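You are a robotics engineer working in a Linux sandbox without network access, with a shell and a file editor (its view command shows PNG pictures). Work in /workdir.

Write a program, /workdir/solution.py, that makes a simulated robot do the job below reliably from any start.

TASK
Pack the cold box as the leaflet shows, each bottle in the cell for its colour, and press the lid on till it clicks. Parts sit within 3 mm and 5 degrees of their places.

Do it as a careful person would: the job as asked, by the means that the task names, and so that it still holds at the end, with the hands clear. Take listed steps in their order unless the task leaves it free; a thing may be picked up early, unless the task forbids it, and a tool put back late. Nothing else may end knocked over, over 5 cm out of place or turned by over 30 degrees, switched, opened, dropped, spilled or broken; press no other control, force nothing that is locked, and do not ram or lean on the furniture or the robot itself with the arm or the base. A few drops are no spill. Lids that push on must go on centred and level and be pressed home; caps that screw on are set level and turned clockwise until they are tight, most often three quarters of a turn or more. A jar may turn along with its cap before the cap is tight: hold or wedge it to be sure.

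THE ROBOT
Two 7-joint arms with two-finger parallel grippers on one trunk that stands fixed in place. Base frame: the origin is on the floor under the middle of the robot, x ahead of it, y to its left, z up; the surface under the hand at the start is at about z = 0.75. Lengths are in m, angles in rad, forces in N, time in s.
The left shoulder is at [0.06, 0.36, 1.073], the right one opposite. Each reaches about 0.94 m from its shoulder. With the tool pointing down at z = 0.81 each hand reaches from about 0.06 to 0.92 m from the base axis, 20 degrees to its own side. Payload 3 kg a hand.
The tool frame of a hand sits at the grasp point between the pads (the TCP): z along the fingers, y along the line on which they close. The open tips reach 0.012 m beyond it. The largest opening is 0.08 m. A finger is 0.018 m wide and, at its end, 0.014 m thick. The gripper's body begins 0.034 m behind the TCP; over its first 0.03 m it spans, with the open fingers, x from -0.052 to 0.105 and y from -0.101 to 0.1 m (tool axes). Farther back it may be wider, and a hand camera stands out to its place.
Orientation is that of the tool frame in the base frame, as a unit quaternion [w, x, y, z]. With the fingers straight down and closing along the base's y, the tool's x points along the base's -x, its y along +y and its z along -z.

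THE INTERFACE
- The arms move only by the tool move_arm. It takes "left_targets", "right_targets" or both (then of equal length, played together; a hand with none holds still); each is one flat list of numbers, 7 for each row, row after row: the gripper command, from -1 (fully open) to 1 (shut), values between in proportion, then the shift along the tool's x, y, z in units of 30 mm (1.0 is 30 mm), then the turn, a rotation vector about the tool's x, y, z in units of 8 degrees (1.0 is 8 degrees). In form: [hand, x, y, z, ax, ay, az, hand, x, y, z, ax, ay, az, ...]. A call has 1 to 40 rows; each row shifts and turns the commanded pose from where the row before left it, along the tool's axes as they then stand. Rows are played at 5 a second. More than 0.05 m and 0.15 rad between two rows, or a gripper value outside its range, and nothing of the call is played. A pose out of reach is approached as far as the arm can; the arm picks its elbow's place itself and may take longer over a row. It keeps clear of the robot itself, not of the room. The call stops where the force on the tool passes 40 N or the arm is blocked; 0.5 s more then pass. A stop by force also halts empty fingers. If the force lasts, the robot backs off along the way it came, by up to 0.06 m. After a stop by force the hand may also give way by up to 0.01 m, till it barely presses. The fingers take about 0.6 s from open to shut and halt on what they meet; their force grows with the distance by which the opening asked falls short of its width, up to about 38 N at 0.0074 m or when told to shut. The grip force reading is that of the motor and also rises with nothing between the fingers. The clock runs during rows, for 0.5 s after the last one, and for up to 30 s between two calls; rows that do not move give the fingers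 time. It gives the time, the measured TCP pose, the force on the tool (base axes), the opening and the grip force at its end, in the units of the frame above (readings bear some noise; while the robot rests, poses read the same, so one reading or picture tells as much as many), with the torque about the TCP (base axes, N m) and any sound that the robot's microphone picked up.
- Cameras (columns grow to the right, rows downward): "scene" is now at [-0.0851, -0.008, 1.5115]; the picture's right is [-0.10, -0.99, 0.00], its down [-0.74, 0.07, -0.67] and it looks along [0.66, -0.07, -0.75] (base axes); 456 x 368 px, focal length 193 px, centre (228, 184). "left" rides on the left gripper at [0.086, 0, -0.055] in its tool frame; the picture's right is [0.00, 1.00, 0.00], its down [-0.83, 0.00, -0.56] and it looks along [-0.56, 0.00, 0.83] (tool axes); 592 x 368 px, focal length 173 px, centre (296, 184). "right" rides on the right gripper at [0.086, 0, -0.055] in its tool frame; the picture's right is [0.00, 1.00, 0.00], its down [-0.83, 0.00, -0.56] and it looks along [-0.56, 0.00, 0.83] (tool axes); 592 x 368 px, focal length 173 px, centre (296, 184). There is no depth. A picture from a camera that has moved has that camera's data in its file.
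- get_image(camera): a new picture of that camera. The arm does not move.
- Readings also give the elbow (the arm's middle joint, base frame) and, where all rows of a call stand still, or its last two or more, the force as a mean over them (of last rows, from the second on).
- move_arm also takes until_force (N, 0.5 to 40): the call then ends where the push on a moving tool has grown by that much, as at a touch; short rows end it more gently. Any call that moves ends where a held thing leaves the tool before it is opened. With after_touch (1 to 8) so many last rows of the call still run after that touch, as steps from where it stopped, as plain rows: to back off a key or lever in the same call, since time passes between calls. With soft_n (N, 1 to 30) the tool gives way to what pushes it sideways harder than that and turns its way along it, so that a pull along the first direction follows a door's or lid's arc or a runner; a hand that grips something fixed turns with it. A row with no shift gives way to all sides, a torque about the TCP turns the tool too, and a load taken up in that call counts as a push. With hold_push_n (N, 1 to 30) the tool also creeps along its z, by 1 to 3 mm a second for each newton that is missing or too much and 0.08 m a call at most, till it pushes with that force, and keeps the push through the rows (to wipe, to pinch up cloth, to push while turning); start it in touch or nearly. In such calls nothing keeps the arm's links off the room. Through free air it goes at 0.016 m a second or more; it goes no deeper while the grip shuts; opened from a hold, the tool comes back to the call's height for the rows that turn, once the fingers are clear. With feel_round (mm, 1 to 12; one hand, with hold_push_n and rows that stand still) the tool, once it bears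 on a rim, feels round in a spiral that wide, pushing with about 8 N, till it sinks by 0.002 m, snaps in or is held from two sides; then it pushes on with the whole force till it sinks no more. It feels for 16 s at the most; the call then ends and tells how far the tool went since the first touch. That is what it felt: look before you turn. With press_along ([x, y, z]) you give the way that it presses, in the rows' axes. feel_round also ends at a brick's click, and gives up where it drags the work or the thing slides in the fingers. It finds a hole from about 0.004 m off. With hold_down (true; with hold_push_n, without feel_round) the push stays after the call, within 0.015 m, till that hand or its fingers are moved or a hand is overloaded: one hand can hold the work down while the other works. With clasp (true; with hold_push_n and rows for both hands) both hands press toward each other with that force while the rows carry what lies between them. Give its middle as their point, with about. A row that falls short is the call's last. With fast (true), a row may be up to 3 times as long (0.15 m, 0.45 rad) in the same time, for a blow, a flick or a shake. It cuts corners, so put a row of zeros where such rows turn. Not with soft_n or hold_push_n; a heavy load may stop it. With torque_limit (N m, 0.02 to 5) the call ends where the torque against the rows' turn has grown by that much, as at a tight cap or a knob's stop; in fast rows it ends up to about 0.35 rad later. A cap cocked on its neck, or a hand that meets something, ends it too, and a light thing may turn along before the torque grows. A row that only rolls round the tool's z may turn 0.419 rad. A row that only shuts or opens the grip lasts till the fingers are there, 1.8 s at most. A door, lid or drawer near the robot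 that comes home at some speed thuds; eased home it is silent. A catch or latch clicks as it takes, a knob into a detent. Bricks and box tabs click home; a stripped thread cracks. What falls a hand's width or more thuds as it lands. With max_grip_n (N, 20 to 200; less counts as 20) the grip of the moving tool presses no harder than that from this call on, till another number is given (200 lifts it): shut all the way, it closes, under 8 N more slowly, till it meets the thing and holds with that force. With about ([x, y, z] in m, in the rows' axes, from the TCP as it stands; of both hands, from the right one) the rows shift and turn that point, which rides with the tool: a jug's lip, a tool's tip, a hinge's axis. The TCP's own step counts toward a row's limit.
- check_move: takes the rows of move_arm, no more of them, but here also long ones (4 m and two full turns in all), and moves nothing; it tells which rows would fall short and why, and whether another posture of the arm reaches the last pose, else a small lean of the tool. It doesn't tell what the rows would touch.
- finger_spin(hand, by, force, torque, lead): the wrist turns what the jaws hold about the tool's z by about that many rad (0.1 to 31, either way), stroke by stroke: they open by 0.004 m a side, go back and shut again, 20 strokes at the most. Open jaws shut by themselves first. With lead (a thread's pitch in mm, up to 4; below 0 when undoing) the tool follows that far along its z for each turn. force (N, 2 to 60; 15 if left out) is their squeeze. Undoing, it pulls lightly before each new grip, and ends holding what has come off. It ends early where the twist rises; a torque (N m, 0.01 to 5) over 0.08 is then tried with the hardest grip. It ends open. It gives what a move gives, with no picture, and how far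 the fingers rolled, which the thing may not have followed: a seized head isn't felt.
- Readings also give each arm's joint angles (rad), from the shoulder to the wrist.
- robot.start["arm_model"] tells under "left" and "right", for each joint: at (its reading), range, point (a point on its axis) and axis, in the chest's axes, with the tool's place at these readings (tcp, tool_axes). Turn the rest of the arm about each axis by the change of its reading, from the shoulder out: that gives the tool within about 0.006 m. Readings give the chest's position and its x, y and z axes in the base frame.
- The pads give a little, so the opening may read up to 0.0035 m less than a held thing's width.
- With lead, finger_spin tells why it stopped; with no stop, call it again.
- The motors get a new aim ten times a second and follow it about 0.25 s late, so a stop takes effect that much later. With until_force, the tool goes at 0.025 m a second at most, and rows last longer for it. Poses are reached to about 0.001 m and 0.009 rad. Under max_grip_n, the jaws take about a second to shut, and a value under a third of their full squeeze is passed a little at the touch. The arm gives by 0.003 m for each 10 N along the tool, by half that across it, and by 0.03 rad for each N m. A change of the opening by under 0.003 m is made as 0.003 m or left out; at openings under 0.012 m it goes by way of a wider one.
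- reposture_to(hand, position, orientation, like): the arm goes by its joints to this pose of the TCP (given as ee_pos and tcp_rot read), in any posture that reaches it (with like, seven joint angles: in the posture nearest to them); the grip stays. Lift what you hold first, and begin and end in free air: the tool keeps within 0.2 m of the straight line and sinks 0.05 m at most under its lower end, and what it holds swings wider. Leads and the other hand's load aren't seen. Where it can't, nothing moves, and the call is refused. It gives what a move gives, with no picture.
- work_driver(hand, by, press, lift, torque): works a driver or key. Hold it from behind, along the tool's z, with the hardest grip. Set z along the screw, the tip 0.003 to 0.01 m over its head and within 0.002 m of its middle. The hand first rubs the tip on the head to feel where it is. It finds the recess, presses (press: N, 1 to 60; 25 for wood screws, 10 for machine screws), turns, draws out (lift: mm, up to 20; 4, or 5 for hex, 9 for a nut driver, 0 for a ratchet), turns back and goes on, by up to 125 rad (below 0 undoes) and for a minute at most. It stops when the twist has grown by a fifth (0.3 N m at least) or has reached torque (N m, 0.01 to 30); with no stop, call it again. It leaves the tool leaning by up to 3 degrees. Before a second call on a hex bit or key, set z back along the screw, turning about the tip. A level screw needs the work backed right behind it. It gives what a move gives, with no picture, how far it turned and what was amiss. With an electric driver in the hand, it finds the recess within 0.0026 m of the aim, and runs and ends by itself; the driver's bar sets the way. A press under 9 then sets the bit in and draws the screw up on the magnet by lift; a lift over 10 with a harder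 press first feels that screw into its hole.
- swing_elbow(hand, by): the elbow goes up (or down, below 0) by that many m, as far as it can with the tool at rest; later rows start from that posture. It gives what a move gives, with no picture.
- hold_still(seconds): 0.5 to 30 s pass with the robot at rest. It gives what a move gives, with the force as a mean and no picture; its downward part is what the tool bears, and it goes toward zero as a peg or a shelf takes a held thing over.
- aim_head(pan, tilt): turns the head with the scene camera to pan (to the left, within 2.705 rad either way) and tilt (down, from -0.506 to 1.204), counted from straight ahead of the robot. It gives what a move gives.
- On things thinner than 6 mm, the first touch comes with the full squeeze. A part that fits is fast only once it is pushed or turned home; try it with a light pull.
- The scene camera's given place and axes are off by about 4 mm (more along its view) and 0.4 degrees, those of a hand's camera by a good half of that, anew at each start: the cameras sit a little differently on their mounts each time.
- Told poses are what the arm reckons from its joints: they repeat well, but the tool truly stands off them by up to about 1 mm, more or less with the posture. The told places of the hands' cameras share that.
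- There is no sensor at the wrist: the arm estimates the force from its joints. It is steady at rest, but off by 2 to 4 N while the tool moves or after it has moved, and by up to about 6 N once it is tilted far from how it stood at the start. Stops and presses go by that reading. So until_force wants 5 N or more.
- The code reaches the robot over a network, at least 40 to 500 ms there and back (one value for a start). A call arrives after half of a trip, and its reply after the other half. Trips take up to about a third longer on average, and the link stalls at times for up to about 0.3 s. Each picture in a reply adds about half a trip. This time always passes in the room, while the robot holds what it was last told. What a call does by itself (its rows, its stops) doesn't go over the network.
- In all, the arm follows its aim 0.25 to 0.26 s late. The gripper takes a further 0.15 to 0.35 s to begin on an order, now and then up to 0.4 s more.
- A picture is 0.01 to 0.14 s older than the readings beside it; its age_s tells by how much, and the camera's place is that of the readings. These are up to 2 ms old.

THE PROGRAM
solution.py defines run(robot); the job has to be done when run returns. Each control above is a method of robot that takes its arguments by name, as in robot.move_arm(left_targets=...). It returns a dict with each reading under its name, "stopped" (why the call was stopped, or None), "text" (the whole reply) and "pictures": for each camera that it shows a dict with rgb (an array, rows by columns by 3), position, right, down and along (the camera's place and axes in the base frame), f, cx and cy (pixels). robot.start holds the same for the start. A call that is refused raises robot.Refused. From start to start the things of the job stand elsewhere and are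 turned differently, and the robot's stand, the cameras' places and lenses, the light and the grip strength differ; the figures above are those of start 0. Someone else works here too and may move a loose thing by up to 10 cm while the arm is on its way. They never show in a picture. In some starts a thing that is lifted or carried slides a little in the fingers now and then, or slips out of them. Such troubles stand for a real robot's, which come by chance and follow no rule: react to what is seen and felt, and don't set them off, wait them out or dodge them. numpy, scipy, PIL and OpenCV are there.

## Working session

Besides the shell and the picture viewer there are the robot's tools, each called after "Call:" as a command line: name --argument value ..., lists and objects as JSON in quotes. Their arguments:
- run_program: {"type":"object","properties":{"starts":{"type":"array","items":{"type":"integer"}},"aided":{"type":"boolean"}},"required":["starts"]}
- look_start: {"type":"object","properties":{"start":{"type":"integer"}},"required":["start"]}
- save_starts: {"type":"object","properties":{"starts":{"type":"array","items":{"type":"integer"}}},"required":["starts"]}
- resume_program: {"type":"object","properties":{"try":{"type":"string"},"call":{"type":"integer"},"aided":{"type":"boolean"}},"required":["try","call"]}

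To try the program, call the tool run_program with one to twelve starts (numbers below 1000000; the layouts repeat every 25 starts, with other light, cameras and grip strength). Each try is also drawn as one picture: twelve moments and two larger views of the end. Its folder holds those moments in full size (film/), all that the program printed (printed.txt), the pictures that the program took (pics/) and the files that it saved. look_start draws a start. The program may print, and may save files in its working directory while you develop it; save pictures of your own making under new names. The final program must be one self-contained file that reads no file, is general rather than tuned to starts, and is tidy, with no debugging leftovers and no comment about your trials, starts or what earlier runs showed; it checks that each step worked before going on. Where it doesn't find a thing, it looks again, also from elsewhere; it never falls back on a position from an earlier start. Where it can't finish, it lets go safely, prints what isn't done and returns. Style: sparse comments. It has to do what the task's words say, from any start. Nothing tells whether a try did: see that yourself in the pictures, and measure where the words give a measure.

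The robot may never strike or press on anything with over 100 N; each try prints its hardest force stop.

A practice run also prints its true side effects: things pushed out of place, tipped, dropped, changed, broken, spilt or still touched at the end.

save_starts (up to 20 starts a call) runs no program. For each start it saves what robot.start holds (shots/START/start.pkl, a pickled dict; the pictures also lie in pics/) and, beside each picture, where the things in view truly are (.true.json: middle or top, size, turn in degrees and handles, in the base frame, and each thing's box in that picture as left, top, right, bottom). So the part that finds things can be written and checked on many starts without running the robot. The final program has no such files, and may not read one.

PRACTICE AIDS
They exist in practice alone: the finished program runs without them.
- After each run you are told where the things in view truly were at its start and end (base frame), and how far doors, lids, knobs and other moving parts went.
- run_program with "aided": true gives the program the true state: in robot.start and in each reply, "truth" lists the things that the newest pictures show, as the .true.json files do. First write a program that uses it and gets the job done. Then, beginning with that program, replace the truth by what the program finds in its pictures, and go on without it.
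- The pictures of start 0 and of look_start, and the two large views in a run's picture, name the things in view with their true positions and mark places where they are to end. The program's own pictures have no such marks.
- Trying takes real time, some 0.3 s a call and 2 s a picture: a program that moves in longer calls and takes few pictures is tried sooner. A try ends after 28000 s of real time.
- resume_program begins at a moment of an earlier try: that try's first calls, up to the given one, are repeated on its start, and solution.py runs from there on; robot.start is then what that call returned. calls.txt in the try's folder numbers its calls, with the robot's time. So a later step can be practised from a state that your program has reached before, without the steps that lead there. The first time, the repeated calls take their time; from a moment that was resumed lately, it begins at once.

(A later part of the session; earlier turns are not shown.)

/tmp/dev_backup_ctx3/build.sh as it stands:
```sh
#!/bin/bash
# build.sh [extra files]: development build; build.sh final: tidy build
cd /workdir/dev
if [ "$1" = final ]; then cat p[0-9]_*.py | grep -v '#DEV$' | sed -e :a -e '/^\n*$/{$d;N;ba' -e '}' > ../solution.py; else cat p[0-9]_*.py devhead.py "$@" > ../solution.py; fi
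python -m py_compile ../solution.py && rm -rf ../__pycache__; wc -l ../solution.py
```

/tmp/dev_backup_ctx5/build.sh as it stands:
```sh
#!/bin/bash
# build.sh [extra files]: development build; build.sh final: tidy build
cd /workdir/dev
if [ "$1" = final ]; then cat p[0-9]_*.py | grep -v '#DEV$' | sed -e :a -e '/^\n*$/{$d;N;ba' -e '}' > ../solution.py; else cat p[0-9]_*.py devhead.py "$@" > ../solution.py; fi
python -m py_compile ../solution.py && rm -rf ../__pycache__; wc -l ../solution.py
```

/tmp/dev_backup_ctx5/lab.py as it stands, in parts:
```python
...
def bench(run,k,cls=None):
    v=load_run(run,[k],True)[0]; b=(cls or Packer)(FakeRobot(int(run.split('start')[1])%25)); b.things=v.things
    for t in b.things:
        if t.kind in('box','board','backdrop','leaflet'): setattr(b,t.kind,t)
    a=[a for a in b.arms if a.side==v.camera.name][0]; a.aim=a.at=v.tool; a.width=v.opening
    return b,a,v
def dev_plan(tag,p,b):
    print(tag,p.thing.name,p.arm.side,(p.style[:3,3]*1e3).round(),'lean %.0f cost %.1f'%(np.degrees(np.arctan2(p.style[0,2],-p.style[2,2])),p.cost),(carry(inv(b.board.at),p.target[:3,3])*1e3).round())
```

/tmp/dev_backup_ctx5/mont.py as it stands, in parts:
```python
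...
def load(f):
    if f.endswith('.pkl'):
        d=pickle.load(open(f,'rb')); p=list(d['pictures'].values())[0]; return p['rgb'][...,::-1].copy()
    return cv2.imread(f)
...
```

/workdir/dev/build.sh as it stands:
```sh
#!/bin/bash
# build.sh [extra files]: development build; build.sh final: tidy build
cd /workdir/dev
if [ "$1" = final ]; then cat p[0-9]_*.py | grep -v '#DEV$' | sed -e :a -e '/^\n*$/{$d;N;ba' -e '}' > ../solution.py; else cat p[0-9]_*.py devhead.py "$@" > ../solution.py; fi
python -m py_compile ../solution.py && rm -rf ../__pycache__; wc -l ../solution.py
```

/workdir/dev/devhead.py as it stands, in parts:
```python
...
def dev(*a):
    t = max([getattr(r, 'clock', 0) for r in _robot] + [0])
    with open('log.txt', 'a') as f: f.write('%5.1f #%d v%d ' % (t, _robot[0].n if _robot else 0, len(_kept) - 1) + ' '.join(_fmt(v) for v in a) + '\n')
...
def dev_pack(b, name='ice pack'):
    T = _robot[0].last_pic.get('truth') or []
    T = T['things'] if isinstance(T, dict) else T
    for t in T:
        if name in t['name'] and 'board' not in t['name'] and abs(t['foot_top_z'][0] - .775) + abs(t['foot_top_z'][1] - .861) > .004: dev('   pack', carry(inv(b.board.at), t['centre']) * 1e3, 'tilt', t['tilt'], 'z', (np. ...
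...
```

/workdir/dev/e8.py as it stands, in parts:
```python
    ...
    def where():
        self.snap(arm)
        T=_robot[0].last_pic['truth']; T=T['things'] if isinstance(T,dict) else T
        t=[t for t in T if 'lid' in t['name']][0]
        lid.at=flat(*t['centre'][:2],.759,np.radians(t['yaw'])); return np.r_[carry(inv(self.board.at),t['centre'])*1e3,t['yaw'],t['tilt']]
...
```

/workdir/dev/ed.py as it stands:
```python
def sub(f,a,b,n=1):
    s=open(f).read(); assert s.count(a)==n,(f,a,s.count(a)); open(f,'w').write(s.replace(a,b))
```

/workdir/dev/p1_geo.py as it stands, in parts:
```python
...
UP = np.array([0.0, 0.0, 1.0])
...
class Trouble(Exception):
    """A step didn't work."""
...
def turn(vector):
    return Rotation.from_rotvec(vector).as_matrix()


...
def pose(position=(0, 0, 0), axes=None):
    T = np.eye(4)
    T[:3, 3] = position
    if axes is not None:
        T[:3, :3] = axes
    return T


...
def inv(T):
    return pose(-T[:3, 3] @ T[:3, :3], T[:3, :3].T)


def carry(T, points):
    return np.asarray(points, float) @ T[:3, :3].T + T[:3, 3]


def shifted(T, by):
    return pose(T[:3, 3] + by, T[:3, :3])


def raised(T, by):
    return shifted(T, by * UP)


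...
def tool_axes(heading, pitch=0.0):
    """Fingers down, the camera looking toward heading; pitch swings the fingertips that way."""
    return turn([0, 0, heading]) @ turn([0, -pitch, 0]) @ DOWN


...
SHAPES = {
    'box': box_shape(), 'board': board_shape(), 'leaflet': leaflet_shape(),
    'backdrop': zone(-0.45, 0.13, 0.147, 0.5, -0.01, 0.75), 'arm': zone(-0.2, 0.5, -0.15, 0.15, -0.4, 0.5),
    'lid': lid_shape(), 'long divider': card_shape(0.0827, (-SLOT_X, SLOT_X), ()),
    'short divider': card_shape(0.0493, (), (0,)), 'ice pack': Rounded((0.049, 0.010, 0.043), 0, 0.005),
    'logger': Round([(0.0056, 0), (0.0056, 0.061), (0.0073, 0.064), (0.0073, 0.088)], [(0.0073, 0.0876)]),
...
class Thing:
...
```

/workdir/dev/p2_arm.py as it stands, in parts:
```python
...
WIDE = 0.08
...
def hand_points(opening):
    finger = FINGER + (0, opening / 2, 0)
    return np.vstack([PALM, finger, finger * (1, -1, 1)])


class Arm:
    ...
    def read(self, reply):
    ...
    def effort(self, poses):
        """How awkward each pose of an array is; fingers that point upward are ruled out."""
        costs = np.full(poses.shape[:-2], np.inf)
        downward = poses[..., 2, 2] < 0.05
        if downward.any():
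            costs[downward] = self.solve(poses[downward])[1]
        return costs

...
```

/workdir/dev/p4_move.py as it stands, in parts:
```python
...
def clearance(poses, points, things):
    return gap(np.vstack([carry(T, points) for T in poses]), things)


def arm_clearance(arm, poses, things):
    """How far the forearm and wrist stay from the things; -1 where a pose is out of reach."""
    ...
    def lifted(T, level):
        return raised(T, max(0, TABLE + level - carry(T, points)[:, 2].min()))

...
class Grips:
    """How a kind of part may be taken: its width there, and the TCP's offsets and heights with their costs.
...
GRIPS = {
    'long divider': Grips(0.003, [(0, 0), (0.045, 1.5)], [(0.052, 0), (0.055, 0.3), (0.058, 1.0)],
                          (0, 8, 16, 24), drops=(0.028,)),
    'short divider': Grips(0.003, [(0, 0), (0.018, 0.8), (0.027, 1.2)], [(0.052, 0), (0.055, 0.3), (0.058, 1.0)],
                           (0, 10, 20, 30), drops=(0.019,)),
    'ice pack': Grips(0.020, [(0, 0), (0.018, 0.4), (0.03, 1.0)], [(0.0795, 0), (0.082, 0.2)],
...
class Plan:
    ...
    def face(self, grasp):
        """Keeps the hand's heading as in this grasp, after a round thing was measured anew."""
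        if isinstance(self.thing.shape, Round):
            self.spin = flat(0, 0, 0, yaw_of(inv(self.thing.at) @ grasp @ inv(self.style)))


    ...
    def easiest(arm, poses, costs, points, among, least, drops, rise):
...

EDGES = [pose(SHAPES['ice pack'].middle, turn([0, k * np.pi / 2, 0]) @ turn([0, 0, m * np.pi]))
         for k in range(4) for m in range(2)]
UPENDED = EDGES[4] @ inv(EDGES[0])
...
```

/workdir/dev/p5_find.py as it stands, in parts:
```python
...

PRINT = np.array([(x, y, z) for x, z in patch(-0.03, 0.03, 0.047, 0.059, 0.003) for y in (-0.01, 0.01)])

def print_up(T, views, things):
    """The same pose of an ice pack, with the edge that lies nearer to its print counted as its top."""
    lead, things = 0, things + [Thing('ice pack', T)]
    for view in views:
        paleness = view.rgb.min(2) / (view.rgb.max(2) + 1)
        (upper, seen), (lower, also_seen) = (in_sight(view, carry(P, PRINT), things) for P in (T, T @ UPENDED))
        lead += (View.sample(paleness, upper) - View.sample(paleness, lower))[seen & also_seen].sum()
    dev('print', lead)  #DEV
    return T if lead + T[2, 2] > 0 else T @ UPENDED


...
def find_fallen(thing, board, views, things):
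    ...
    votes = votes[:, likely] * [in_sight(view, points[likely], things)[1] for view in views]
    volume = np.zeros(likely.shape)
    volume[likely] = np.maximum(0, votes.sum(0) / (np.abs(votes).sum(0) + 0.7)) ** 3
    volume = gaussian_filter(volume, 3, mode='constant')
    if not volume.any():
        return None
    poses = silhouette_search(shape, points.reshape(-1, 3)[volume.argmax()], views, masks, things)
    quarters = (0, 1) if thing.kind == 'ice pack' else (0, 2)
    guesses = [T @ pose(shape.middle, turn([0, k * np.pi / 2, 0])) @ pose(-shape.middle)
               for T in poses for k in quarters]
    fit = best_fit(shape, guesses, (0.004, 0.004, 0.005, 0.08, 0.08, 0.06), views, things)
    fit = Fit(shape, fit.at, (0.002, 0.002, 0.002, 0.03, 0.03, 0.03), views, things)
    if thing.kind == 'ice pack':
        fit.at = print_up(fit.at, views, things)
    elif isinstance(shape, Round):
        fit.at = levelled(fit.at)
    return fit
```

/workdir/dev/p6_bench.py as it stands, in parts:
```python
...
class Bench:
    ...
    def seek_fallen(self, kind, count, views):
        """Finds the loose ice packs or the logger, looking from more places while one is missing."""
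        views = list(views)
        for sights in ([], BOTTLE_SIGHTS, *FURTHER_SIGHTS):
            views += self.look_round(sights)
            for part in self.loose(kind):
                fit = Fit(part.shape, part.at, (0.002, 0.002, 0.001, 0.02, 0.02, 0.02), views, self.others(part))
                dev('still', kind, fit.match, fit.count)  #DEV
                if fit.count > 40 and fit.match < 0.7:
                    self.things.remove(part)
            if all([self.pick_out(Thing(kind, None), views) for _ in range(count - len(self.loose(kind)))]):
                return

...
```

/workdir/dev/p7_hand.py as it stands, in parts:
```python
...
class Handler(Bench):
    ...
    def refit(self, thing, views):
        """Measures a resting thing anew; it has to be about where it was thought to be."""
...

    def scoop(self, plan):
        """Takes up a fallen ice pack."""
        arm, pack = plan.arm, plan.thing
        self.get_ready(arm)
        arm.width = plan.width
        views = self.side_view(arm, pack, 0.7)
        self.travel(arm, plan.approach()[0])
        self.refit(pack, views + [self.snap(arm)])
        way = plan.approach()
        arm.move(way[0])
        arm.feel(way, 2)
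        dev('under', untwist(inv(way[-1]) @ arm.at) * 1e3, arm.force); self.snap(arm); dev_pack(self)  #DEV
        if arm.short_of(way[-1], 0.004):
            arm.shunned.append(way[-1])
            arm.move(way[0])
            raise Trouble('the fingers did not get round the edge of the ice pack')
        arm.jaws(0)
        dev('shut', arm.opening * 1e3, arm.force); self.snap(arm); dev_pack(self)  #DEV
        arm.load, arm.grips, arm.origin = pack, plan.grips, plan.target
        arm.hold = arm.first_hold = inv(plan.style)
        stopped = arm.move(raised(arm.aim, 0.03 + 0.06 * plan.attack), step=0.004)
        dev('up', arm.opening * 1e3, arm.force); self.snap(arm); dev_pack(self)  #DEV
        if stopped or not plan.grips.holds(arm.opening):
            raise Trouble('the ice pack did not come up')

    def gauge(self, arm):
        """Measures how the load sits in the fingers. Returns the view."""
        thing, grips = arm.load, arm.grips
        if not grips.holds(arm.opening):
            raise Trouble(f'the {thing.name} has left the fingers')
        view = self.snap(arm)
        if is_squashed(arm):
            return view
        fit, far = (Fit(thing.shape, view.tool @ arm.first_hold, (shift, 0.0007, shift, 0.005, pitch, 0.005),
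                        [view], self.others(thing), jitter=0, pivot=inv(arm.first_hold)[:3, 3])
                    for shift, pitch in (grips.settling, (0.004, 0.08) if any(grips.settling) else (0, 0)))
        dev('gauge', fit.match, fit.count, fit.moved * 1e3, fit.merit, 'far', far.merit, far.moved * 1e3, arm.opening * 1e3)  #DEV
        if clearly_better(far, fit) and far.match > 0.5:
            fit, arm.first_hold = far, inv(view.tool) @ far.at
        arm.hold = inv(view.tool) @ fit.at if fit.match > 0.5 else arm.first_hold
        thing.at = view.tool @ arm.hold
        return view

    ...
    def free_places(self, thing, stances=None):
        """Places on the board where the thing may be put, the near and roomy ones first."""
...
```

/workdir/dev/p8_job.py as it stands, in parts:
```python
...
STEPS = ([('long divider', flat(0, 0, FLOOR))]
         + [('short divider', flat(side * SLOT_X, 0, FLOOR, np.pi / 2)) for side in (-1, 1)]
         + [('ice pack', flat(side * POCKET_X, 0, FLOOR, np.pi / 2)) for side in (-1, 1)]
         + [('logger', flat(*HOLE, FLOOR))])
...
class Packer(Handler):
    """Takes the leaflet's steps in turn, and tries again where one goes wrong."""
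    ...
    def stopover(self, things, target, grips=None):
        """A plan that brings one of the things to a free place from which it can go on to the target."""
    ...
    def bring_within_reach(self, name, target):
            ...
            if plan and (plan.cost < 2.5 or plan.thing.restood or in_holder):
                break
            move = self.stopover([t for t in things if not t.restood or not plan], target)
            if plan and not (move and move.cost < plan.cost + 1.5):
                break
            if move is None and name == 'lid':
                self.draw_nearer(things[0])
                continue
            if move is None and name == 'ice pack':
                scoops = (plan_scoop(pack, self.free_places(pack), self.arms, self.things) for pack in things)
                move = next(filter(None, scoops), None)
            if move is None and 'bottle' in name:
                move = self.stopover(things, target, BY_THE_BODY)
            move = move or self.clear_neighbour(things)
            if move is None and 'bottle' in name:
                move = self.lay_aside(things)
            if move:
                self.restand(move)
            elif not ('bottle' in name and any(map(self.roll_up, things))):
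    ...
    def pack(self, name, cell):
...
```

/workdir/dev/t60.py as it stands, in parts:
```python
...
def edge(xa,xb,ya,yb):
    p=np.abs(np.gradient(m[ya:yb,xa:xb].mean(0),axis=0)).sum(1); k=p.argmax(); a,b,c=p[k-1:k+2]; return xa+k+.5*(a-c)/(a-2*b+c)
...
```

```bash
cd /workdir/dev; python - <<'E'
s=open('p4_move.py').read()
i=s.index("EDGES = [pose(SHAPES['ice pack'].middle")
new='''SLABS = {'long divider': 0, 'short divider': 0, 'ice pack': 0.005}  # the flat parts, and how their edges are rounded
CARD_EDGE = Grips(0.003, [], [], [], settling=(0.003, 0.06))


def edges_of(shape):
    """Frames at a flat part's middle, with z pointing out through one of its edges and y out of a face."""
    return [pose(shape.middle, turn([0, k * np.pi / 2, 0]) @ turn([0, 0, m * np.pi])) for k in range(4) for m in (0, 1)]


def half_size(shape, edge):
    return np.ptp(shape.hull, axis=0) / 2 @ np.abs(edge[:3, :3])


class Scoop:
    """A way to take a fallen flat part by an edge: pinched at an angle, it swings into line as it is lifted."""

    def __init__(self, thing, edge, share, pitch, heading, attack, depth):
        rounding = SLABS[thing.kind]
        along, thick, across = half_size(thing.shape, edge)
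        offset, reach, rolled = share * (along - 0.016), across - rounding, rounding * attack
        pinch = (2 * thick - rounding + depth * np.sin(attack)) / np.cos(attack) + rounding
        corner = edge @ pose((offset, rounding - thick, reach))
        in_line = edge @ pose((offset, 0, reach), tool_axes(heading, pitch)) @ pose((0, 0, depth - 0.012))
        self.bite = corner @ pose(axes=turn([-attack, 0, 0])) @ pose((0, pinch / 2 - thick, 0)) @ inv(corner) @ in_line
        self.style, self.depth = shifted(in_line, rolled * edge[:3, 2]), max(0.001, depth - rolled)
        self.thing, self.attack, self.width = thing, attack, min(WIDE, pinch + (0.006 if attack else 0.012))
        self.cost = (attack / 0.9) ** 2 + 0.01 / self.depth + 0.8 * share ** 2 + (pitch / 0.8) ** 2
        self.grips = CARD_EDGE if 'divider' in thing.kind else GRIPS[thing.kind]
        self.arm = self.target = None

    def grasp(self):
        return self.thing.at @ self.bite

    def approach(self):
        return [self.grasp() @ pose((0, 0, -back)) for back in np.linspace(0.045, 0, 12)]

    def is_free(self, things, others):
        points, way = hand_points(self.width), self.approach()[::-2]
        return (clearance(way[:1], points, others) > 0.0015 and clearance(way, points, things) > 0.001
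                and clearance([raised(way[0], h) for h in (0.02, 0.05, 0.08)], points, others) > 0.0015)


def plan_scoop(part, holders, arms, things):
    """The easiest scoop that stands the part in one of the holders, upright or else on its side; or None."""
    others = [t for t in things if t is not part]
    tops = [pose(half_size(part.shape, top)[2] * UP) @ inv(top) for top in edges_of(part.shape) if top[2, 2] > -0.5]
    places = np.array([T @ top for T in holders for top in tops]).reshape(-1, 4, 4)
    place_costs = np.where(np.abs(places[:, 2, 0]) < 0.5, 0, 3 if abs(part.at[2, 0]) < 0.9 else np.inf)
    edges = [edge for edge in edges_of(part.shape) if ((part.at @ edge)[2, 1:3] > (-0.3, -0.5)).all()]
    scoops = []
    for grip in itertools.product(edges, np.linspace(-1, 1, 5), np.radians((0, 25, -25, 48, -48)), (0, np.pi)):
        for attack in np.radians((0, 15, 30, 45, 57, 68)):
            tried = (Scoop(part, *grip, attack, depth) for depth in (0.02, 0.016, 0.012, 0.009, 0.007))
            scoops += itertools.islice((s for s in tried if s.is_free(things, others)), 1)
    options = []
    for arm in arms if scoops else []:
        for scoop, cost in zip(scoops, arm.effort(np.array([s.grasp() for s in scoops]))):
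            options.append((scoop.cost + cost, scoop, arm))
    best, limit = None, np.inf
    for cost, scoop, arm in sorted(options, key=lambda o: o[0]):
        if cost < limit and arm_clearance(arm, scoop.approach()[::5] + [raised(scoop.grasp(), 0.08)], others) > 0:
            puts = places @ scoop.style
            lever = np.linalg.norm((puts[:, :3, 3] - places[:, :3] @ (*part.shape.middle, 1))[:, :2], axis=1)
            totals = cost + place_costs + arm.effort(puts) + 0.3 * lever / scoop.depth
            for total, place, put in zip(totals, places, puts):
                if (total < limit and clearance([put], hand_points(scoop.grips.width + 0.014), others) > 0.004
                        and arm_clearance(arm, [put, raised(put, 0.05)], others) > 0):
                    best, limit, scoop.arm, scoop.target = scoop, total, arm, place
    return best

'''
open('p4_move.py','w').write(s[:i]+new)
from ed import sub
sub('p5_find.py',"""    lead, things = 0, things + [Thing('ice pack', T)]
""","""    lead, things = 0, things + [Thing('ice pack', T)]
    other = upended(SHAPES['ice pack'], T)
""",1)
sub('p5_find.py',"for P in (T, T @ UPENDED))","for P in (T, other))",1)
sub('p5_find.py',"else T @ UPENDED","else other",1)
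sub('p5_find.py',"""    guesses = [T @ pose(shape.middle, turn([0, k * np.pi / 2, 0])) @ pose(-shape.middle)
               for T in poses for k in quarters]
""","""    guesses = [tumbled(shape, T, k) for T in poses for k in quarters]
""",1)
sub('p5_find.py',"other = upended(SHAPES['ice pack'], T)","other = tumbled(SHAPES['ice pack'], T, 2)",1)
sub('p5_find.py',"""PRINT = np.array(""","""def tumbled(shape, T, quarters):
    \"\"\"The pose turned head over heels about the shape's middle, by quarter turns.\"\"\"
    return T @ pose(shape.middle, turn([0, quarters * np.pi / 2, 0])) @ pose(-shape.middle)


PRINT = np.array(""",1)
sub('p8_job.py',"""            if move is None and name == 'ice pack':
                scoops = (plan_scoop(pack, self.free_places(pack), self.arms, self.things) for pack in things)
""","""            if move is None and name in SLABS:
                scoops = (plan_scoop(part, self.free_places(part), self.arms, self.things) for part in things)
""",1)
s=open('p7_hand.py').read()
i,j=s.index("    def scoop(self, plan):"),s.index("    def gauge(self, arm):")
b=s[i:j].replace('Takes up a fallen ice pack.','Takes up a fallen flat part.').replace('dev_pack(self)','dev_pack(self, plan.thing.kind)').replace('arm, pack = ','arm, part = ').replace('(arm, pack,','(arm, part,').replace('refit(pack,','refit(part,').replace('= pack, plan','= part, plan').replace("Trouble('the fingers did not get round the edge of the ice pack')","Trouble(f'the fingers did not get round the edge of the {part.name}')").replace("Trouble('the ice pack did not come up')","Trouble(f'the {part.name} did not come up')")
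open('p7_hand.py','w').write(s[:i]+b+s[j:])
sub('p6_bench.py','"""Finds the loose ice packs or the logger, looking from more places while one is missing."""','"""Finds the loose parts of a kind that comes in holders, looking from more places while one is missing."""',1)
E
cat > t81.py <<'E'
from lab import *
import lab
lab.VERB=False
def dev_scoop(p, b):
    L = inv(b.board.at) @ p.grasp(); P = inv(b.board.at) @ p.target
    print('   SCOOP', p.arm.side, 'cost %.1f'%p.cost, 'attack %.0f'% np.degrees(p.attack), 'depth %.0f'%(p.depth*1e3),'style', (p.style[:3, 3] * 1e3).round(), p.style[:3, 2].round(2), 'z', L[:3, 2].round(2), 'to', (carry(P, p.thing.shape.middle) * 1e3).round())
C=pickle.load(open('/workdir/v/cards.pkl','rb'))
sel=sys.argv[1:]
for n,((run,k),(kind,at,known)) in enumerate(C.items()):
    if (run[-3:],k) in(('153',24),('155',18),('156',24)) or sel and n%2!=int(sel[0]): continue
    b,a,v=bench(run,k); th=Thing(kind,at); b.things=b.things+[th]
    L=inv(b.board.at)@at; print(run[-3:],k,kind,(carry(L,th.shape.middle)*1e3).round(),'z',L[:3,2].round(2),flush=True)
    cell=STEPS[0 if 'long' in kind else 1][1]; t0=time.time()
    p=b.easiest([th],[(b.box.at@cell,0)])
    if p: print('   ',end=''); dev_plan('DIRECT',p,b); continue
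    p=b.stopover([th],b.box.at@cell)
    if p: print('   ',end=''); dev_plan('STOP',p,b); continue
    p=plan_scoop(th,b.free_places(th),b.arms,b.things)
    if p: dev_scoop(p,b)
    else: print('   NONE')
E
python t81.py 0 > /tmp/a0 2>&1 & python t81.py 1 > /tmp/a1 2>&1; wait; cat /tmp/a0 /tmp/a1
```

```text
150 18 long divider [ -16. -107.   16.] z [ 0.01 -0.92  0.4 ]
   SCOOP right cost 2.2 attack 45 depth 7 style [ 0.  0. 61.] [ 0.  0. -1.] z [ 0.01  0.37 -0.93] to [ -30. -124.   28.]
150 30 short divider [  46. -121.   24.] z [ 0.62 -0.72  0.31]
   SCOOP right cost 1.3 attack 30 depth 16 style [ 2.  0. 52.] [ 0.42  0.   -0.91] z [-0.16  0.62 -0.77] to [ -95. -180.   28.]
151 27 short divider [  43. -103.   25.] z [0.25 0.49 0.84]
   SCOOP left cost 1.9 attack 57 depth 20 style [-17.   0.  48.] [ 0.  0. -1.] z [ 0.18  0.36 -0.91] to [ -95. -180.   28.]
152 30 short divider [ 58. -17.  79.] z [ 0.95  0.3  -0.06]
   SCOOP right cost 2.7 attack 57 depth 7 style [54.  0. 28.] [-1.  0. -0.] z [-0.16  0.32 -0.93] to [  35. -180.   49.]
154 21 short divider [-24. -22.  80.] z [ 0.2   0.95 -0.22]
   SCOOP left cost 2.4 attack 68 depth 16 style [-45.   0.  28.] [1. 0. 0.] z [-0.37 -0.14 -0.92] to [ -95. -180.   49.]
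155 30 short divider [  38. -225.   -6.] z [ 0.01 -0.89 -0.46]
   SCOOP left cost 1.2 attack 30 depth 12 style [ 0.  0. 56.] [ 0.  0. -1.] z [-0.01  1.   -0.04] to [ -95. -180.   28.]
156 30 short divider [  -8. -128.   20.] z [-0.62 -0.78 -0.08]
   SCOOP left cost 3.2 attack 68 depth 7 style [ 0.  0. 61.] [ 0.  0. -1.] z [ 0.28  0.35 -0.89] to [ -95. -180.   28.]
157 30 short divider [ -98. -179.   28.] z [-0.01  0.    1.  ]
   DIRECT short divider left [ 0.  0. 52.] lean 10 cost 0.4 [-24.  -0.  16.]
158 30 short divider [  32. -223.   -4.] z [-0.   -0.88 -0.47]
   SCOOP left cost 1.4 attack 30 depth 9 style [ 0.  0. 59.] [ 0.  0. -1.] z [ 0.    1.   -0.03] to [ -95. -180.   28.]
159 24 short divider [-66. -91.  18.] z [0.   0.85 0.53]
   NONE
160 18 long divider [ -31. -123.   29.] z [-0.01  0.06  1.  ]
   DIRECT long divider right [ 0.  0. 55.] lean 0 cost 0.7 [ 0. -0. 16.]
160 30 short divider [-100.  -87.   45.] z [-1.    0.03 -0.02]
   SCOOP right cost 2.7 attack 68 depth 20 style [-20.   0.  49.] [-0.42  0.   -0.91] z [ 0.37  0.45 -0.81] to [ -95. -180.   28.]
161 30 short divider [  73. -130.   50.] z [ 0.78 -0.62  0.  ]
   SCOOP right cost 1.0 attack 30 depth 20 style [17.  0. 48.] [ 0.  0. -1.] z [-0.37  0.93 -0.  ] to [  35. -180.   28.]
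150 24 short divider [ -89. -146.   18.] z [0.02 0.83 0.56]
   SCOOP left cost 3.2 attack 68 depth 7 style [ 0.  0. 61.] [ 0.  0. -1.] z [ 0.01  0.2  -0.98] to [ -95. -180.   28.]
151 21 short divider [-22. -41.  84.] z [ 0.89  0.44 -0.09]
   SCOOP left cost 2.2 attack 68 depth 20 style [ 0.  0. 48.] [ 0.  0. -1.] z [-0.33 -0.37 -0.87] to [ -95. -180.   28.]
152 24 short divider [ -94. -179.   29.] z [-0. -0.  1.]
   DIRECT short divider left [ 0.  0. 52.] lean 10 cost 0.7 [-25.   0.  17.]
153 18 long divider [ -30. -149.   19.] z [ 0.   -1.    0.01]
   SCOOP left cost 2.7 attack 57 depth 7 style [ 0.  0. 61.] [ 0.  0. -1.] z [ 0.    0.54 -0.84] to [ -30. -124.   28.]
153 30 short divider [ 31. -89.  18.] z [0.   0.86 0.52]
   NONE
154 27 short divider [  52. -132.   14.] z [ 0.22  0.97 -0.01]
   NONE
155 24 short divider [ -95. -224.   -5.] z [ 0.01 -0.89 -0.46]
   SCOOP left cost 1.4 attack 30 depth 9 style [ 0.  0. 59.] [ 0.  0. -1.] z [-0.01  1.   -0.04] to [ -95. -180.   28.]
157 24 short divider [ 22. -90.  18.] z [0.   0.85 0.53]
   NONE
158 24 short divider [-74. -90.  18.] z [-0.    0.85  0.53]
   NONE
159 18 long divider [-12. -10.  44.] z [ 0.13  0.99 -0.04]
   NONE
159 30 short divider [21. -0. 36.] z [-0.45  0.89  0.12]
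   NONE
160 24 short divider [  29. -161.   29.] z [ 0.   -0.01  1.  ]
   DIRECT short divider left [ 0.  0. 52.] lean 0 cost 0.3 [-25.  -1.  16.]
161 24 short divider [ -88. -117.   18.] z [ 0.05 -1.    0.02]
   SCOOP left cost 2.9 attack 68 depth 9 style [ 0.  0. 59.] [ 0.  0. -1.] z [-0.02  0.35 -0.94] to [ -95. -180.   28.]
```

```bash
cd /workdir/dev; cat > drop2.py <<'E'

# ---- development only: drop the dividers, go on till they are in
ODDS = {'long divider': 0.5, 'short divider': 0.7}
SEED = 'e'
ROWS = [4, 5, 6, 7, 8, 9, 10, 11, 12, 16, 18]
TRIES = 5
_pack = Packer.pack
def _pack3(self, name, cell):
    if name == 'ice pack': dev('ENOUGH'); print('dividers in'); raise SystemExit
    _pack(self, name, cell)
Packer.pack = _pack3
E
./build.sh slip.py drop2.py
```

```text
2512 ../solution.py
```

Call:
run_program --starts '[150,151,152,153,154,155,156,157]' --aided true

```text
start 150: the program ran to its end; ended at 268 s after 134 calls; force stops 0; side effects: none; picture: runs/072_start150/film.png
truly, at the start (base frame, m): long divider middle [0.672, 0.148, 0.787], turned -135.0 degrees; short divider middle [0.679, 0.233, 0.787], turned -135.0 degrees; short divider middle [0.587, 0.142, 0.787], turned -135.0 degrees; ice pack middle [0.469, -0.023, 0.802], turned -135.0 degrees; ice pack middle [0.412, -0.08, 0.802], turned -135.0 degrees; pink yoghurt bottle middle [0.531, -0.285, 0.805], turned 46.0 degrees; yellow yoghurt bottle middle [0.392, -0.272, 0.771], turned -47.0 degrees; green yoghurt bottle middle [0.621, -0.109, 0.805], turned -3.0 degrees; yellow yoghurt bottle middle [0.62, -0.269, 0.796], turned -132.0 degrees; green yoghurt bottle middle [0.417, -0.336, 0.796], turned 30.0 degrees; pink yoghurt bottle middle [0.518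, -0.129, 0.805], turned -135.0 degrees; temperature logger middle [0.54, 0.033, 0.803], turned -135.0 degrees; cold box lid middle [0.953, 0.33, 0.795], turned 4.0 degrees; cold box leaflet middle [0.659, -0.373, 0.883], turned -135.0 degrees; packing board middle [0.695, 0.083, 0.767], turned -135.0 degrees; cold box middle [0.739, 0.039, 0.801], turned -135.0 degrees
truly, at the end (base frame, m): long divider middle [0.742, 0.055, 0.801], turned -135.0 degrees; short divider middle [0.679, 0.233, 0.787], turned -135.0 degrees; short divider middle [0.587, 0.142, 0.787], turned -135.0 degrees; ice pack middle [0.469, -0.023, 0.802], turned -135.0 degrees; ice pack middle [0.412, -0.08, 0.802], turned -135.0 degrees; pink yoghurt bottle middle [0.531, -0.285, 0.805], turned 46.0 degrees; yellow yoghurt bottle middle [0.392, -0.272, 0.771], turned -47.0 degrees; green yoghurt bottle middle [0.621, -0.109, 0.805], turned -3.0 degrees; yellow yoghurt bottle middle [0.62, -0.269, 0.796], turned -132.0 degrees; green yoghurt bottle middle [0.417, -0.336, 0.796], turned 30.0 degrees; pink yoghurt bottle middle [0.518, -0.129, 0.805], turned -135.0 degrees; temperature logger middle [0.54, 0.033, 0.803], turned -135.0 degrees; cold box lid middle [0.953, 0.33, 0.795], turned 4.0 degrees; cold box leaflet middle [0.659, -0.373, 0.883], turned -135.0 degrees
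Trying again: the left hand did not get through (made-up: the held thing left the tool).
Trying again: no grip on the long divider.
Trying again: no grip on the long divider.
Trying again: no grip on the long divider.
Stopped: no grip on the long divider. Not done: long divider, short divider, short divider, ice pack, ice pack, logger, pink bottle, yellow bottle, green bottle, yellow bottle, green bottle, pink bottle, lid.

start 151: the program ran to its end; ended at 441 s after 233 calls; force stops 0; side effects: none; picture: runs/072_start151/film.png
truly, at the start (base frame, m): long divider middle [0.421, 0.48, 0.787], turned -90.0 degrees; short divider middle [0.365, 0.545, 0.787], turned -90.0 degrees; short divider middle [0.365, 0.415, 0.787], turned -90.0 degrees; ice pack middle [0.398, 0.215, 0.802], turned -90.0 degrees; ice pack middle [0.398, 0.135, 0.802], turned -90.0 degrees; pink yoghurt bottle middle [0.603, 0.009, 0.796], turned -171.0 degrees; yellow yoghurt bottle middle [0.569, 0.172, 0.805], turned 2.0 degrees; green yoghurt bottle middle [0.493, 0.198, 0.805], turned -84.0 degrees; yellow yoghurt bottle middle [0.586, 0.25, 0.805], turned -90.0 degrees; green yoghurt bottle middle [0.586, 0.1, 0.805], turned -90.0 degrees; pink yoghurt bottle middle [0.419, 0.062, 0.805], turned 99.0 degrees; temperature logger middle [0.408, 0.305, 0.803], turned -90.0 degrees; cold box lid middle [0.468, 0.782, 0.795], turned 94.0 degrees; packing board middle [0.483, 0.45, 0.767], turned -90.0 degrees; cold box middle [0.545, 0.45, 0.801], turned -90.0 degrees; cold box leaflet middle [0.78, 0.102, 0.883], turned -90.0 degrees
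truly, at the end (base frame, m): long divider middle [0.544, 0.45, 0.803], turned -90.0 degrees; short divider middle [0.543, 0.475, 0.803], turned -180.0 degrees; short divider middle [0.544, 0.425, 0.803], turned 0.0 degrees; ice pack middle [0.398, 0.215, 0.802], turned -90.0 degrees; ice pack middle [0.398, 0.135, 0.802], turned -90.0 degrees; pink yoghurt bottle middle [0.603, 0.009, 0.796], turned -171.0 degrees; yellow yoghurt bottle middle [0.569, 0.172, 0.805], turned 2.0 degrees; green yoghurt bottle middle [0.493, 0.198, 0.805], turned -84.0 degrees; yellow yoghurt bottle middle [0.586, 0.25, 0.805], turned -90.0 degrees; green yoghurt bottle middle [0.586, 0.1, 0.805], turned -90.0 degrees; pink yoghurt bottle middle [0.419, 0.062, 0.805], turned 99.0 degrees; temperature logger middle [0.408, 0.305, 0.803], turned -90.0 degrees; cold box lid middle [0.468, 0.782, 0.795], turned 94.0 degrees; cold box middle [0.544, 0.45, 0.801], turned -90.0 degrees; packing board middle [0.483, 0.45, 0.767], turned -90.0 degrees; woven sack middle [0.842, 0.555, 1.122]
Trying again: the left hand did not get through (made-up: the held thing left the tool).
Trying again: the left hand did not get through (made-up: the held thing left the tool).
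Trying again: the short divider did not come up.
Trying again: the short divider did not come up.
dividers in

start 152: the program ran to its end; ended at 403 s after 195 calls; force stops 0; side effects: none; picture: runs/072_start152/film.png
truly, at the start (base frame, m): long divider middle [0.743, 0.148, 0.787], turned -135.0 degrees; short divider middle [0.75, 0.233, 0.787], turned -135.0 degrees; short divider middle [0.658, 0.141, 0.787], turned -135.0 degrees; ice pack middle [0.54, -0.023, 0.802], turned -135.0 degrees; ice pack middle [0.483, -0.08, 0.802], turned -135.0 degrees; pink yoghurt bottle middle [0.667, -0.202, 0.805], turned 78.0 degrees; yellow yoghurt bottle middle [0.585, -0.136, 0.805], turned -133.0 degrees; green yoghurt bottle middle [0.408, -0.087, 0.805], turned 170.0 degrees; yellow yoghurt bottle middle [0.734, -0.148, 0.805], turned 36.0 degrees; green yoghurt bottle middle [0.599, -0.274, 0.805], turned -135.0 degrees; pink yoghurt bottle middle [0.624, -0.059, 0.805], turned 39.0 degrees; temperature logger middle [0.61, 0.033, 0.803], turned -135.0 degrees; cold box lid middle [0.964, 0.318, 0.795], turned -95.0 degrees; cold box leaflet middle [0.736, -0.375, 0.883], turned -135.0 degrees; packing board middle [0.766, 0.083, 0.767], turned -135.0 degrees; cold box middle [0.81, 0.039, 0.801], turned -135.0 degrees
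truly, at the end (base frame, m): long divider middle [0.828, 0.023, 0.83], turned -135.0 degrees; short divider middle [0.75, 0.233, 0.787], turned -135.0 degrees; short divider middle [0.658, 0.141, 0.787], turned -135.0 degrees; ice pack middle [0.54, -0.023, 0.802], turned -135.0 degrees; ice pack middle [0.483, -0.08, 0.802], turned -135.0 degrees; pink yoghurt bottle middle [0.667, -0.202, 0.805], turned 77.0 degrees; yellow yoghurt bottle middle [0.585, -0.136, 0.805], turned -133.0 degrees; green yoghurt bottle middle [0.408, -0.087, 0.805], turned 170.0 degrees; yellow yoghurt bottle middle [0.734, -0.149, 0.805], turned 36.0 degrees; green yoghurt bottle middle [0.599, -0.274, 0.805], turned -135.0 degrees; pink yoghurt bottle middle [0.624, -0.059, 0.805], turned 39.0 degrees; temperature logger middle [0.61, 0.033, 0.803], turned -135.0 degrees; cold box lid middle [0.964, 0.318, 0.795], turned -95.0 degrees
Trying again: the left hand did not get through (made-up: the held thing left the tool).
Trying again: the long divider is not in sight.
Trying again: the long divider is not in sight.
Trying again: the long divider is not in sight.
Stopped: the long divider is not in sight. Not done: long divider, short divider, short divider, ice pack, ice pack, logger, pink bottle, yellow bottle, green bottle, yellow bottle, green bottle, pink bottle, lid.

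start 153: the program ran to its end; ended at 351 s after 193 calls; force stops 1, the hardest at 40 N; side effects: none; picture: runs/072_start153/film.png
truly, at the start (base frame, m): long divider middle [0.672, 0.148, 0.787], turned -135.0 degrees; short divider middle [0.679, 0.233, 0.787], turned -135.0 degrees; short divider middle [0.587, 0.141, 0.787], turned -135.0 degrees; ice pack middle [0.469, -0.023, 0.802], turned -135.0 degrees; ice pack middle [0.412, -0.08, 0.802], turned -135.0 degrees; pink yoghurt bottle middle [0.638, -0.248, 0.795], turned -43.0 degrees; yellow yoghurt bottle middle [0.408, -0.178, 0.805], turned -59.0 degrees; green yoghurt bottle middle [0.571, -0.076, 0.805], turned -135.0 degrees; yellow yoghurt bottle middle [0.636, -0.142, 0.805], turned -9.0 degrees; green yoghurt bottle middle [0.432, -0.332, 0.796], turned 59.0 degrees; pink yoghurt bottle middle [0.348, -0.116, 0.805], turned -117.0 degrees; temperature logger middle [0.54, 0.033, 0.803], turned -135.0 degrees; cold box lid middle [0.937, 0.337, 0.795], turned 32.0 degrees; cold box leaflet middle [0.659, -0.373, 0.883], turned -135.0 degrees; cold box middle [0.739, 0.039, 0.801], turned -135.0 degrees
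truly, at the end (base frame, m): long divider middle [0.739, 0.04, 0.803], turned -135.0 degrees; short divider middle [0.757, 0.057, 0.803], turned 135.0 degrees; short divider middle [0.721, 0.022, 0.803], turned 135.0 degrees; ice pack middle [0.469, -0.023, 0.802], turned -135.0 degrees; ice pack middle [0.412, -0.08, 0.802], turned -135.0 degrees; pink yoghurt bottle middle [0.638, -0.248, 0.795], turned -43.0 degrees; yellow yoghurt bottle middle [0.408, -0.178, 0.805], turned -59.0 degrees; green yoghurt bottle middle [0.571, -0.076, 0.805], turned -135.0 degrees; yellow yoghurt bottle middle [0.636, -0.142, 0.805], turned -9.0 degrees; green yoghurt bottle middle [0.432, -0.332, 0.796], turned 59.0 degrees; pink yoghurt bottle middle [0.348, -0.116, 0.805], turned -117.0 degrees; temperature logger middle [0.54, 0.033, 0.803], turned -135.0 degrees; cold box lid middle [0.937, 0.337, 0.795], turned 32.0 degrees; cold box middle [0.739, 0.04, 0.801], turned -135.0 degrees; packing board middle [0.696, 0.082, 0.767], turned -135.0 degrees; woven sack middle [1.023, -0.096, 1.122]
Trying again: the left hand did not get through (made-up: the held thing left the tool).
Trying again: the long divider did not come up.
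Trying again: the left hand did not get through (made-up: the held thing left the tool).
dividers in

start 154: the program ran to its end; ended at 205 s after 103 calls; force stops 0; side effects: none; picture: runs/072_start154/film.png
truly, at the start (base frame, m): long divider middle [0.371, 0.53, 0.787], turned -90.0 degrees; short divider middle [0.315, 0.595, 0.787], turned -90.0 degrees; short divider middle [0.315, 0.465, 0.787], turned -90.0 degrees; ice pack middle [0.348, 0.265, 0.802], turned -90.0 degrees; ice pack middle [0.348, 0.185, 0.802], turned -90.0 degrees; pink yoghurt bottle middle [0.569, 0.236, 0.805], turned 55.0 degrees; yellow yoghurt bottle middle [0.455, 0.043, 0.771], turned 178.0 degrees; green yoghurt bottle middle [0.397, 0.047, 0.771], turned 2.0 degrees; yellow yoghurt bottle middle [0.536, 0.3, 0.805], turned -90.0 degrees; green yoghurt bottle middle [0.544, 0.041, 0.771], turned -1.0 degrees; pink yoghurt bottle middle [0.289, 0.125, 0.805], turned 95.0 degrees; temperature logger middle [0.358, 0.355, 0.803], turned -90.0 degrees; cold box lid middle [0.447, 0.816, 0.795], turned 171.0 degrees; cold box middle [0.495, 0.5, 0.801], turned -90.0 degrees; packing board middle [0.433, 0.5, 0.767], turned -90.0 degrees; cold box leaflet middle [0.73, 0.152, 0.883], turned -90.0 degrees
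truly, at the end (base frame, m): long divider middle [0.471, 0.499, 0.83], turned -90.0 degrees; ice pack middle [0.348, 0.265, 0.802], turned -90.0 degrees; ice pack middle [0.348, 0.185, 0.802], turned -90.0 degrees; pink yoghurt bottle middle [0.569, 0.236, 0.805], turned 55.0 degrees; yellow yoghurt bottle middle [0.455, 0.043, 0.771], turned 178.0 degrees; green yoghurt bottle middle [0.397, 0.047, 0.771], turned 2.0 degrees; yellow yoghurt bottle middle [0.536, 0.3, 0.805], turned -90.0 degrees; green yoghurt bottle middle [0.544, 0.041, 0.771], turned -1.0 degrees; pink yoghurt bottle middle [0.289, 0.125, 0.805], turned 95.0 degrees; temperature logger middle [0.358, 0.355, 0.803], turned -90.0 degrees; cold box middle [0.495, 0.5, 0.801], turned -90.0 degrees; packing board middle [0.433, 0.5, 0.767], turned -90.0 degrees; woven sack middle [0.792, 0.605, 1.122]
Trying again: the left hand did not get through (made-up: the held thing left the tool).
Trying again: no grip on the long divider.
Trying again: no grip on the long divider.
Trying again: no grip on the long divider.
Stopped: no grip on the long divider. Not done: long divider, short divider, short divider, ice pack, ice pack, logger, pink bottle, yellow bottle, green bottle, yellow bottle, green bottle, pink bottle, lid.

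start 155: the program ran to its end; ended at 269 s after 126 calls; force stops 0; side effects: none; picture: runs/072_start155/film.png
truly, at the start (base frame, m): long divider middle [0.672, 0.219, 0.787], turned -135.0 degrees; short divider middle [0.679, 0.304, 0.787], turned -135.0 degrees; short divider middle [0.587, 0.212, 0.787], turned -135.0 degrees; ice pack middle [0.469, 0.047, 0.802], turned -135.0 degrees; ice pack middle [0.412, -0.009, 0.802], turned -135.0 degrees; pink yoghurt bottle middle [0.573, -0.114, 0.805], turned -135.0 degrees; yellow yoghurt bottle middle [0.449, -0.148, 0.805], turned -171.0 degrees; green yoghurt bottle middle [0.491, 0.151, 0.805], turned 46.0 degrees; yellow yoghurt bottle middle [0.668, -0.153, 0.796], turned -128.0 degrees; green yoghurt bottle middle [0.495, -0.243, 0.796], turned -128.0 degrees; pink yoghurt bottle middle [0.518, -0.059, 0.805], turned -135.0 degrees; temperature logger middle [0.539, 0.104, 0.803], turned -135.0 degrees; cold box lid middle [0.96, 0.338, 0.795], turned -123.0 degrees; cold box leaflet middle [0.659, -0.303, 0.883], turned -135.0 degrees; packing board middle [0.695, 0.154, 0.767], turned -135.0 degrees; cold box middle [0.739, 0.11, 0.801], turned -135.0 degrees
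truly, at the end (base frame, m): long divider middle [0.739, 0.111, 0.803], turned -135.0 degrees; short divider middle [0.756, 0.129, 0.803], turned 135.0 degrees; short divider middle [0.721, 0.093, 0.803], turned -44.0 degrees; ice pack middle [0.469, 0.047, 0.802], turned -135.0 degrees; ice pack middle [0.412, -0.009, 0.802], turned -135.0 degrees; pink yoghurt bottle middle [0.573, -0.114, 0.805], turned -135.0 degrees; yellow yoghurt bottle middle [0.449, -0.148, 0.805], turned -171.0 degrees; green yoghurt bottle middle [0.491, 0.151, 0.805], turned 46.0 degrees; yellow yoghurt bottle middle [0.668, -0.153, 0.796], turned -128.0 degrees; green yoghurt bottle middle [0.495, -0.243, 0.796], turned -128.0 degrees; pink yoghurt bottle middle [0.518, -0.059, 0.805], turned -135.0 degrees; temperature logger middle [0.539, 0.104, 0.803], turned -135.0 degrees; cold box lid middle [0.96, 0.338, 0.795], turned -123.0 degrees; cold box middle [0.738, 0.111, 0.801], turned -135.0 degrees; packing board middle [0.695, 0.154, 0.767], turned -135.0 degrees; woven sack middle [1.023, -0.025, 1.122]
Trying again: the left hand did not get through (made-up: the held thing left the tool).
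dividers in

start 156: the program ran to its end; ended at 302 s after 133 calls; force stops 0; side effects: none; picture: runs/072_start156/film.png
truly, at the start (base frame, m): long divider middle [0.708, 0.042, 0.787], turned -135.0 degrees; short divider middle [0.714, 0.127, 0.787], turned -135.0 degrees; short divider middle [0.622, 0.035, 0.787], turned -135.0 degrees; ice pack middle [0.504, -0.129, 0.802], turned -135.0 degrees; ice pack middle [0.448, -0.186, 0.802], turned -135.0 degrees; pink yoghurt bottle middle [0.609, -0.291, 0.805], turned -135.0 degrees; yellow yoghurt bottle middle [0.457, -0.286, 0.805], turned 127.0 degrees; green yoghurt bottle middle [0.614, -0.16, 0.805], turned 169.0 degrees; yellow yoghurt bottle middle [0.662, -0.238, 0.805], turned -135.0 degrees; green yoghurt bottle middle [0.707, -0.337, 0.793], turned -133.0 degrees; pink yoghurt bottle middle [0.559, -0.244, 0.805], turned -17.0 degrees; temperature logger middle [0.575, -0.073, 0.803], turned -135.0 degrees; cold box lid middle [0.921, 0.168, 0.795], turned -45.0 degrees; cold box leaflet middle [0.702, -0.494, 0.883], turned -135.0 degrees; cold box middle [0.774, -0.067, 0.801], turned -135.0 degrees; packing board middle [0.73, -0.023, 0.767], turned -135.0 degrees
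truly, at the end (base frame, m): long divider middle [0.774, -0.066, 0.803], turned -135.0 degrees; short divider middle [0.756, -0.085, 0.803], turned 135.0 degrees; short divider middle [0.791, -0.049, 0.803], turned 135.0 degrees; ice pack middle [0.504, -0.129, 0.802], turned -135.0 degrees; ice pack middle [0.448, -0.186, 0.802], turned -135.0 degrees; pink yoghurt bottle middle [0.609, -0.291, 0.805], turned -135.0 degrees; yellow yoghurt bottle middle [0.457, -0.286, 0.805], turned 127.0 degrees; green yoghurt bottle middle [0.614, -0.16, 0.805], turned 169.0 degrees; yellow yoghurt bottle middle [0.662, -0.238, 0.805], turned -135.0 degrees; green yoghurt bottle middle [0.707, -0.337, 0.793], turned -133.0 degrees; pink yoghurt bottle middle [0.559, -0.244, 0.805], turned -17.0 degrees; temperature logger middle [0.575, -0.073, 0.803], turned -135.0 degrees; cold box lid middle [0.921, 0.168, 0.795], turned -45.0 degrees; cold box middle [0.774, -0.067, 0.801], turned -135.0 degrees; packing board middle [0.73, -0.023, 0.767], turned -135.0 degrees; woven sack middle [1.058, -0.202, 1.122]
Trying again: the right hand did not get through (made-up: the held thing left the tool).
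dividers in

start 157: the program ran to its end; ended at 256 s after 128 calls; force stops 0; side effects: none; picture: runs/072_start157/film.png
truly, at the start (base frame, m): long divider middle [0.672, 0.077, 0.787], turned -135.0 degrees; short divider middle [0.679, 0.163, 0.787], turned -135.0 degrees; short divider middle [0.587, 0.071, 0.787], turned -135.0 degrees; ice pack middle [0.469, -0.094, 0.802], turned -135.0 degrees; ice pack middle [0.412, -0.151, 0.802], turned -135.0 degrees; pink yoghurt bottle middle [0.612, -0.278, 0.805], turned 122.0 degrees; yellow yoghurt bottle middle [0.587, -0.014, 0.805], turned 33.0 degrees; green yoghurt bottle middle [0.568, -0.122, 0.805], turned -29.0 degrees; yellow yoghurt bottle middle [0.46, -0.436, 0.796], turned -153.0 degrees; green yoghurt bottle middle [0.546, -0.317, 0.805], turned -102.0 degrees; pink yoghurt bottle middle [0.482, -0.012, 0.805], turned 46.0 degrees; temperature logger middle [0.54, -0.037, 0.803], turned -135.0 degrees; cold box lid middle [0.931, 0.252, 0.795], turned -20.0 degrees; cold box leaflet middle [0.67, -0.46, 0.883], turned -136.0 degrees; packing board middle [0.695, 0.012, 0.767], turned -135.0 degrees; cold box middle [0.739, -0.032, 0.801], turned -135.0 degrees
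truly, at the end (base frame, m): long divider middle [0.739, -0.03, 0.803], turned -135.0 degrees; short divider middle [0.721, -0.048, 0.803], turned 135.0 degrees; short divider middle [0.756, -0.012, 0.803], turned 135.0 degrees; ice pack middle [0.469, -0.094, 0.802], turned -135.0 degrees; ice pack middle [0.412, -0.151, 0.802], turned -135.0 degrees; pink yoghurt bottle middle [0.612, -0.278, 0.805], turned 122.0 degrees; yellow yoghurt bottle middle [0.587, -0.014, 0.805], turned 33.0 degrees; green yoghurt bottle middle [0.568, -0.122, 0.805], turned -29.0 degrees; yellow yoghurt bottle middle [0.46, -0.436, 0.796], turned -153.0 degrees; green yoghurt bottle middle [0.546, -0.317, 0.805], turned -102.0 degrees; pink yoghurt bottle middle [0.482, -0.012, 0.805], turned 46.0 degrees; cold box lid middle [0.93, 0.252, 0.795], turned -20.0 degrees; cold box middle [0.739, -0.03, 0.801], turned -135.0 degrees; packing board middle [0.695, 0.012, 0.767], turned -135.0 degrees; woven sack middle [1.023, -0.167, 1.122]; cold box leaflet middle [0.67, -0.46, 0.883], turned -136.0 degrees
Trying again: the left hand did not get through (made-up: the held thing left the tool).
dividers in
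```

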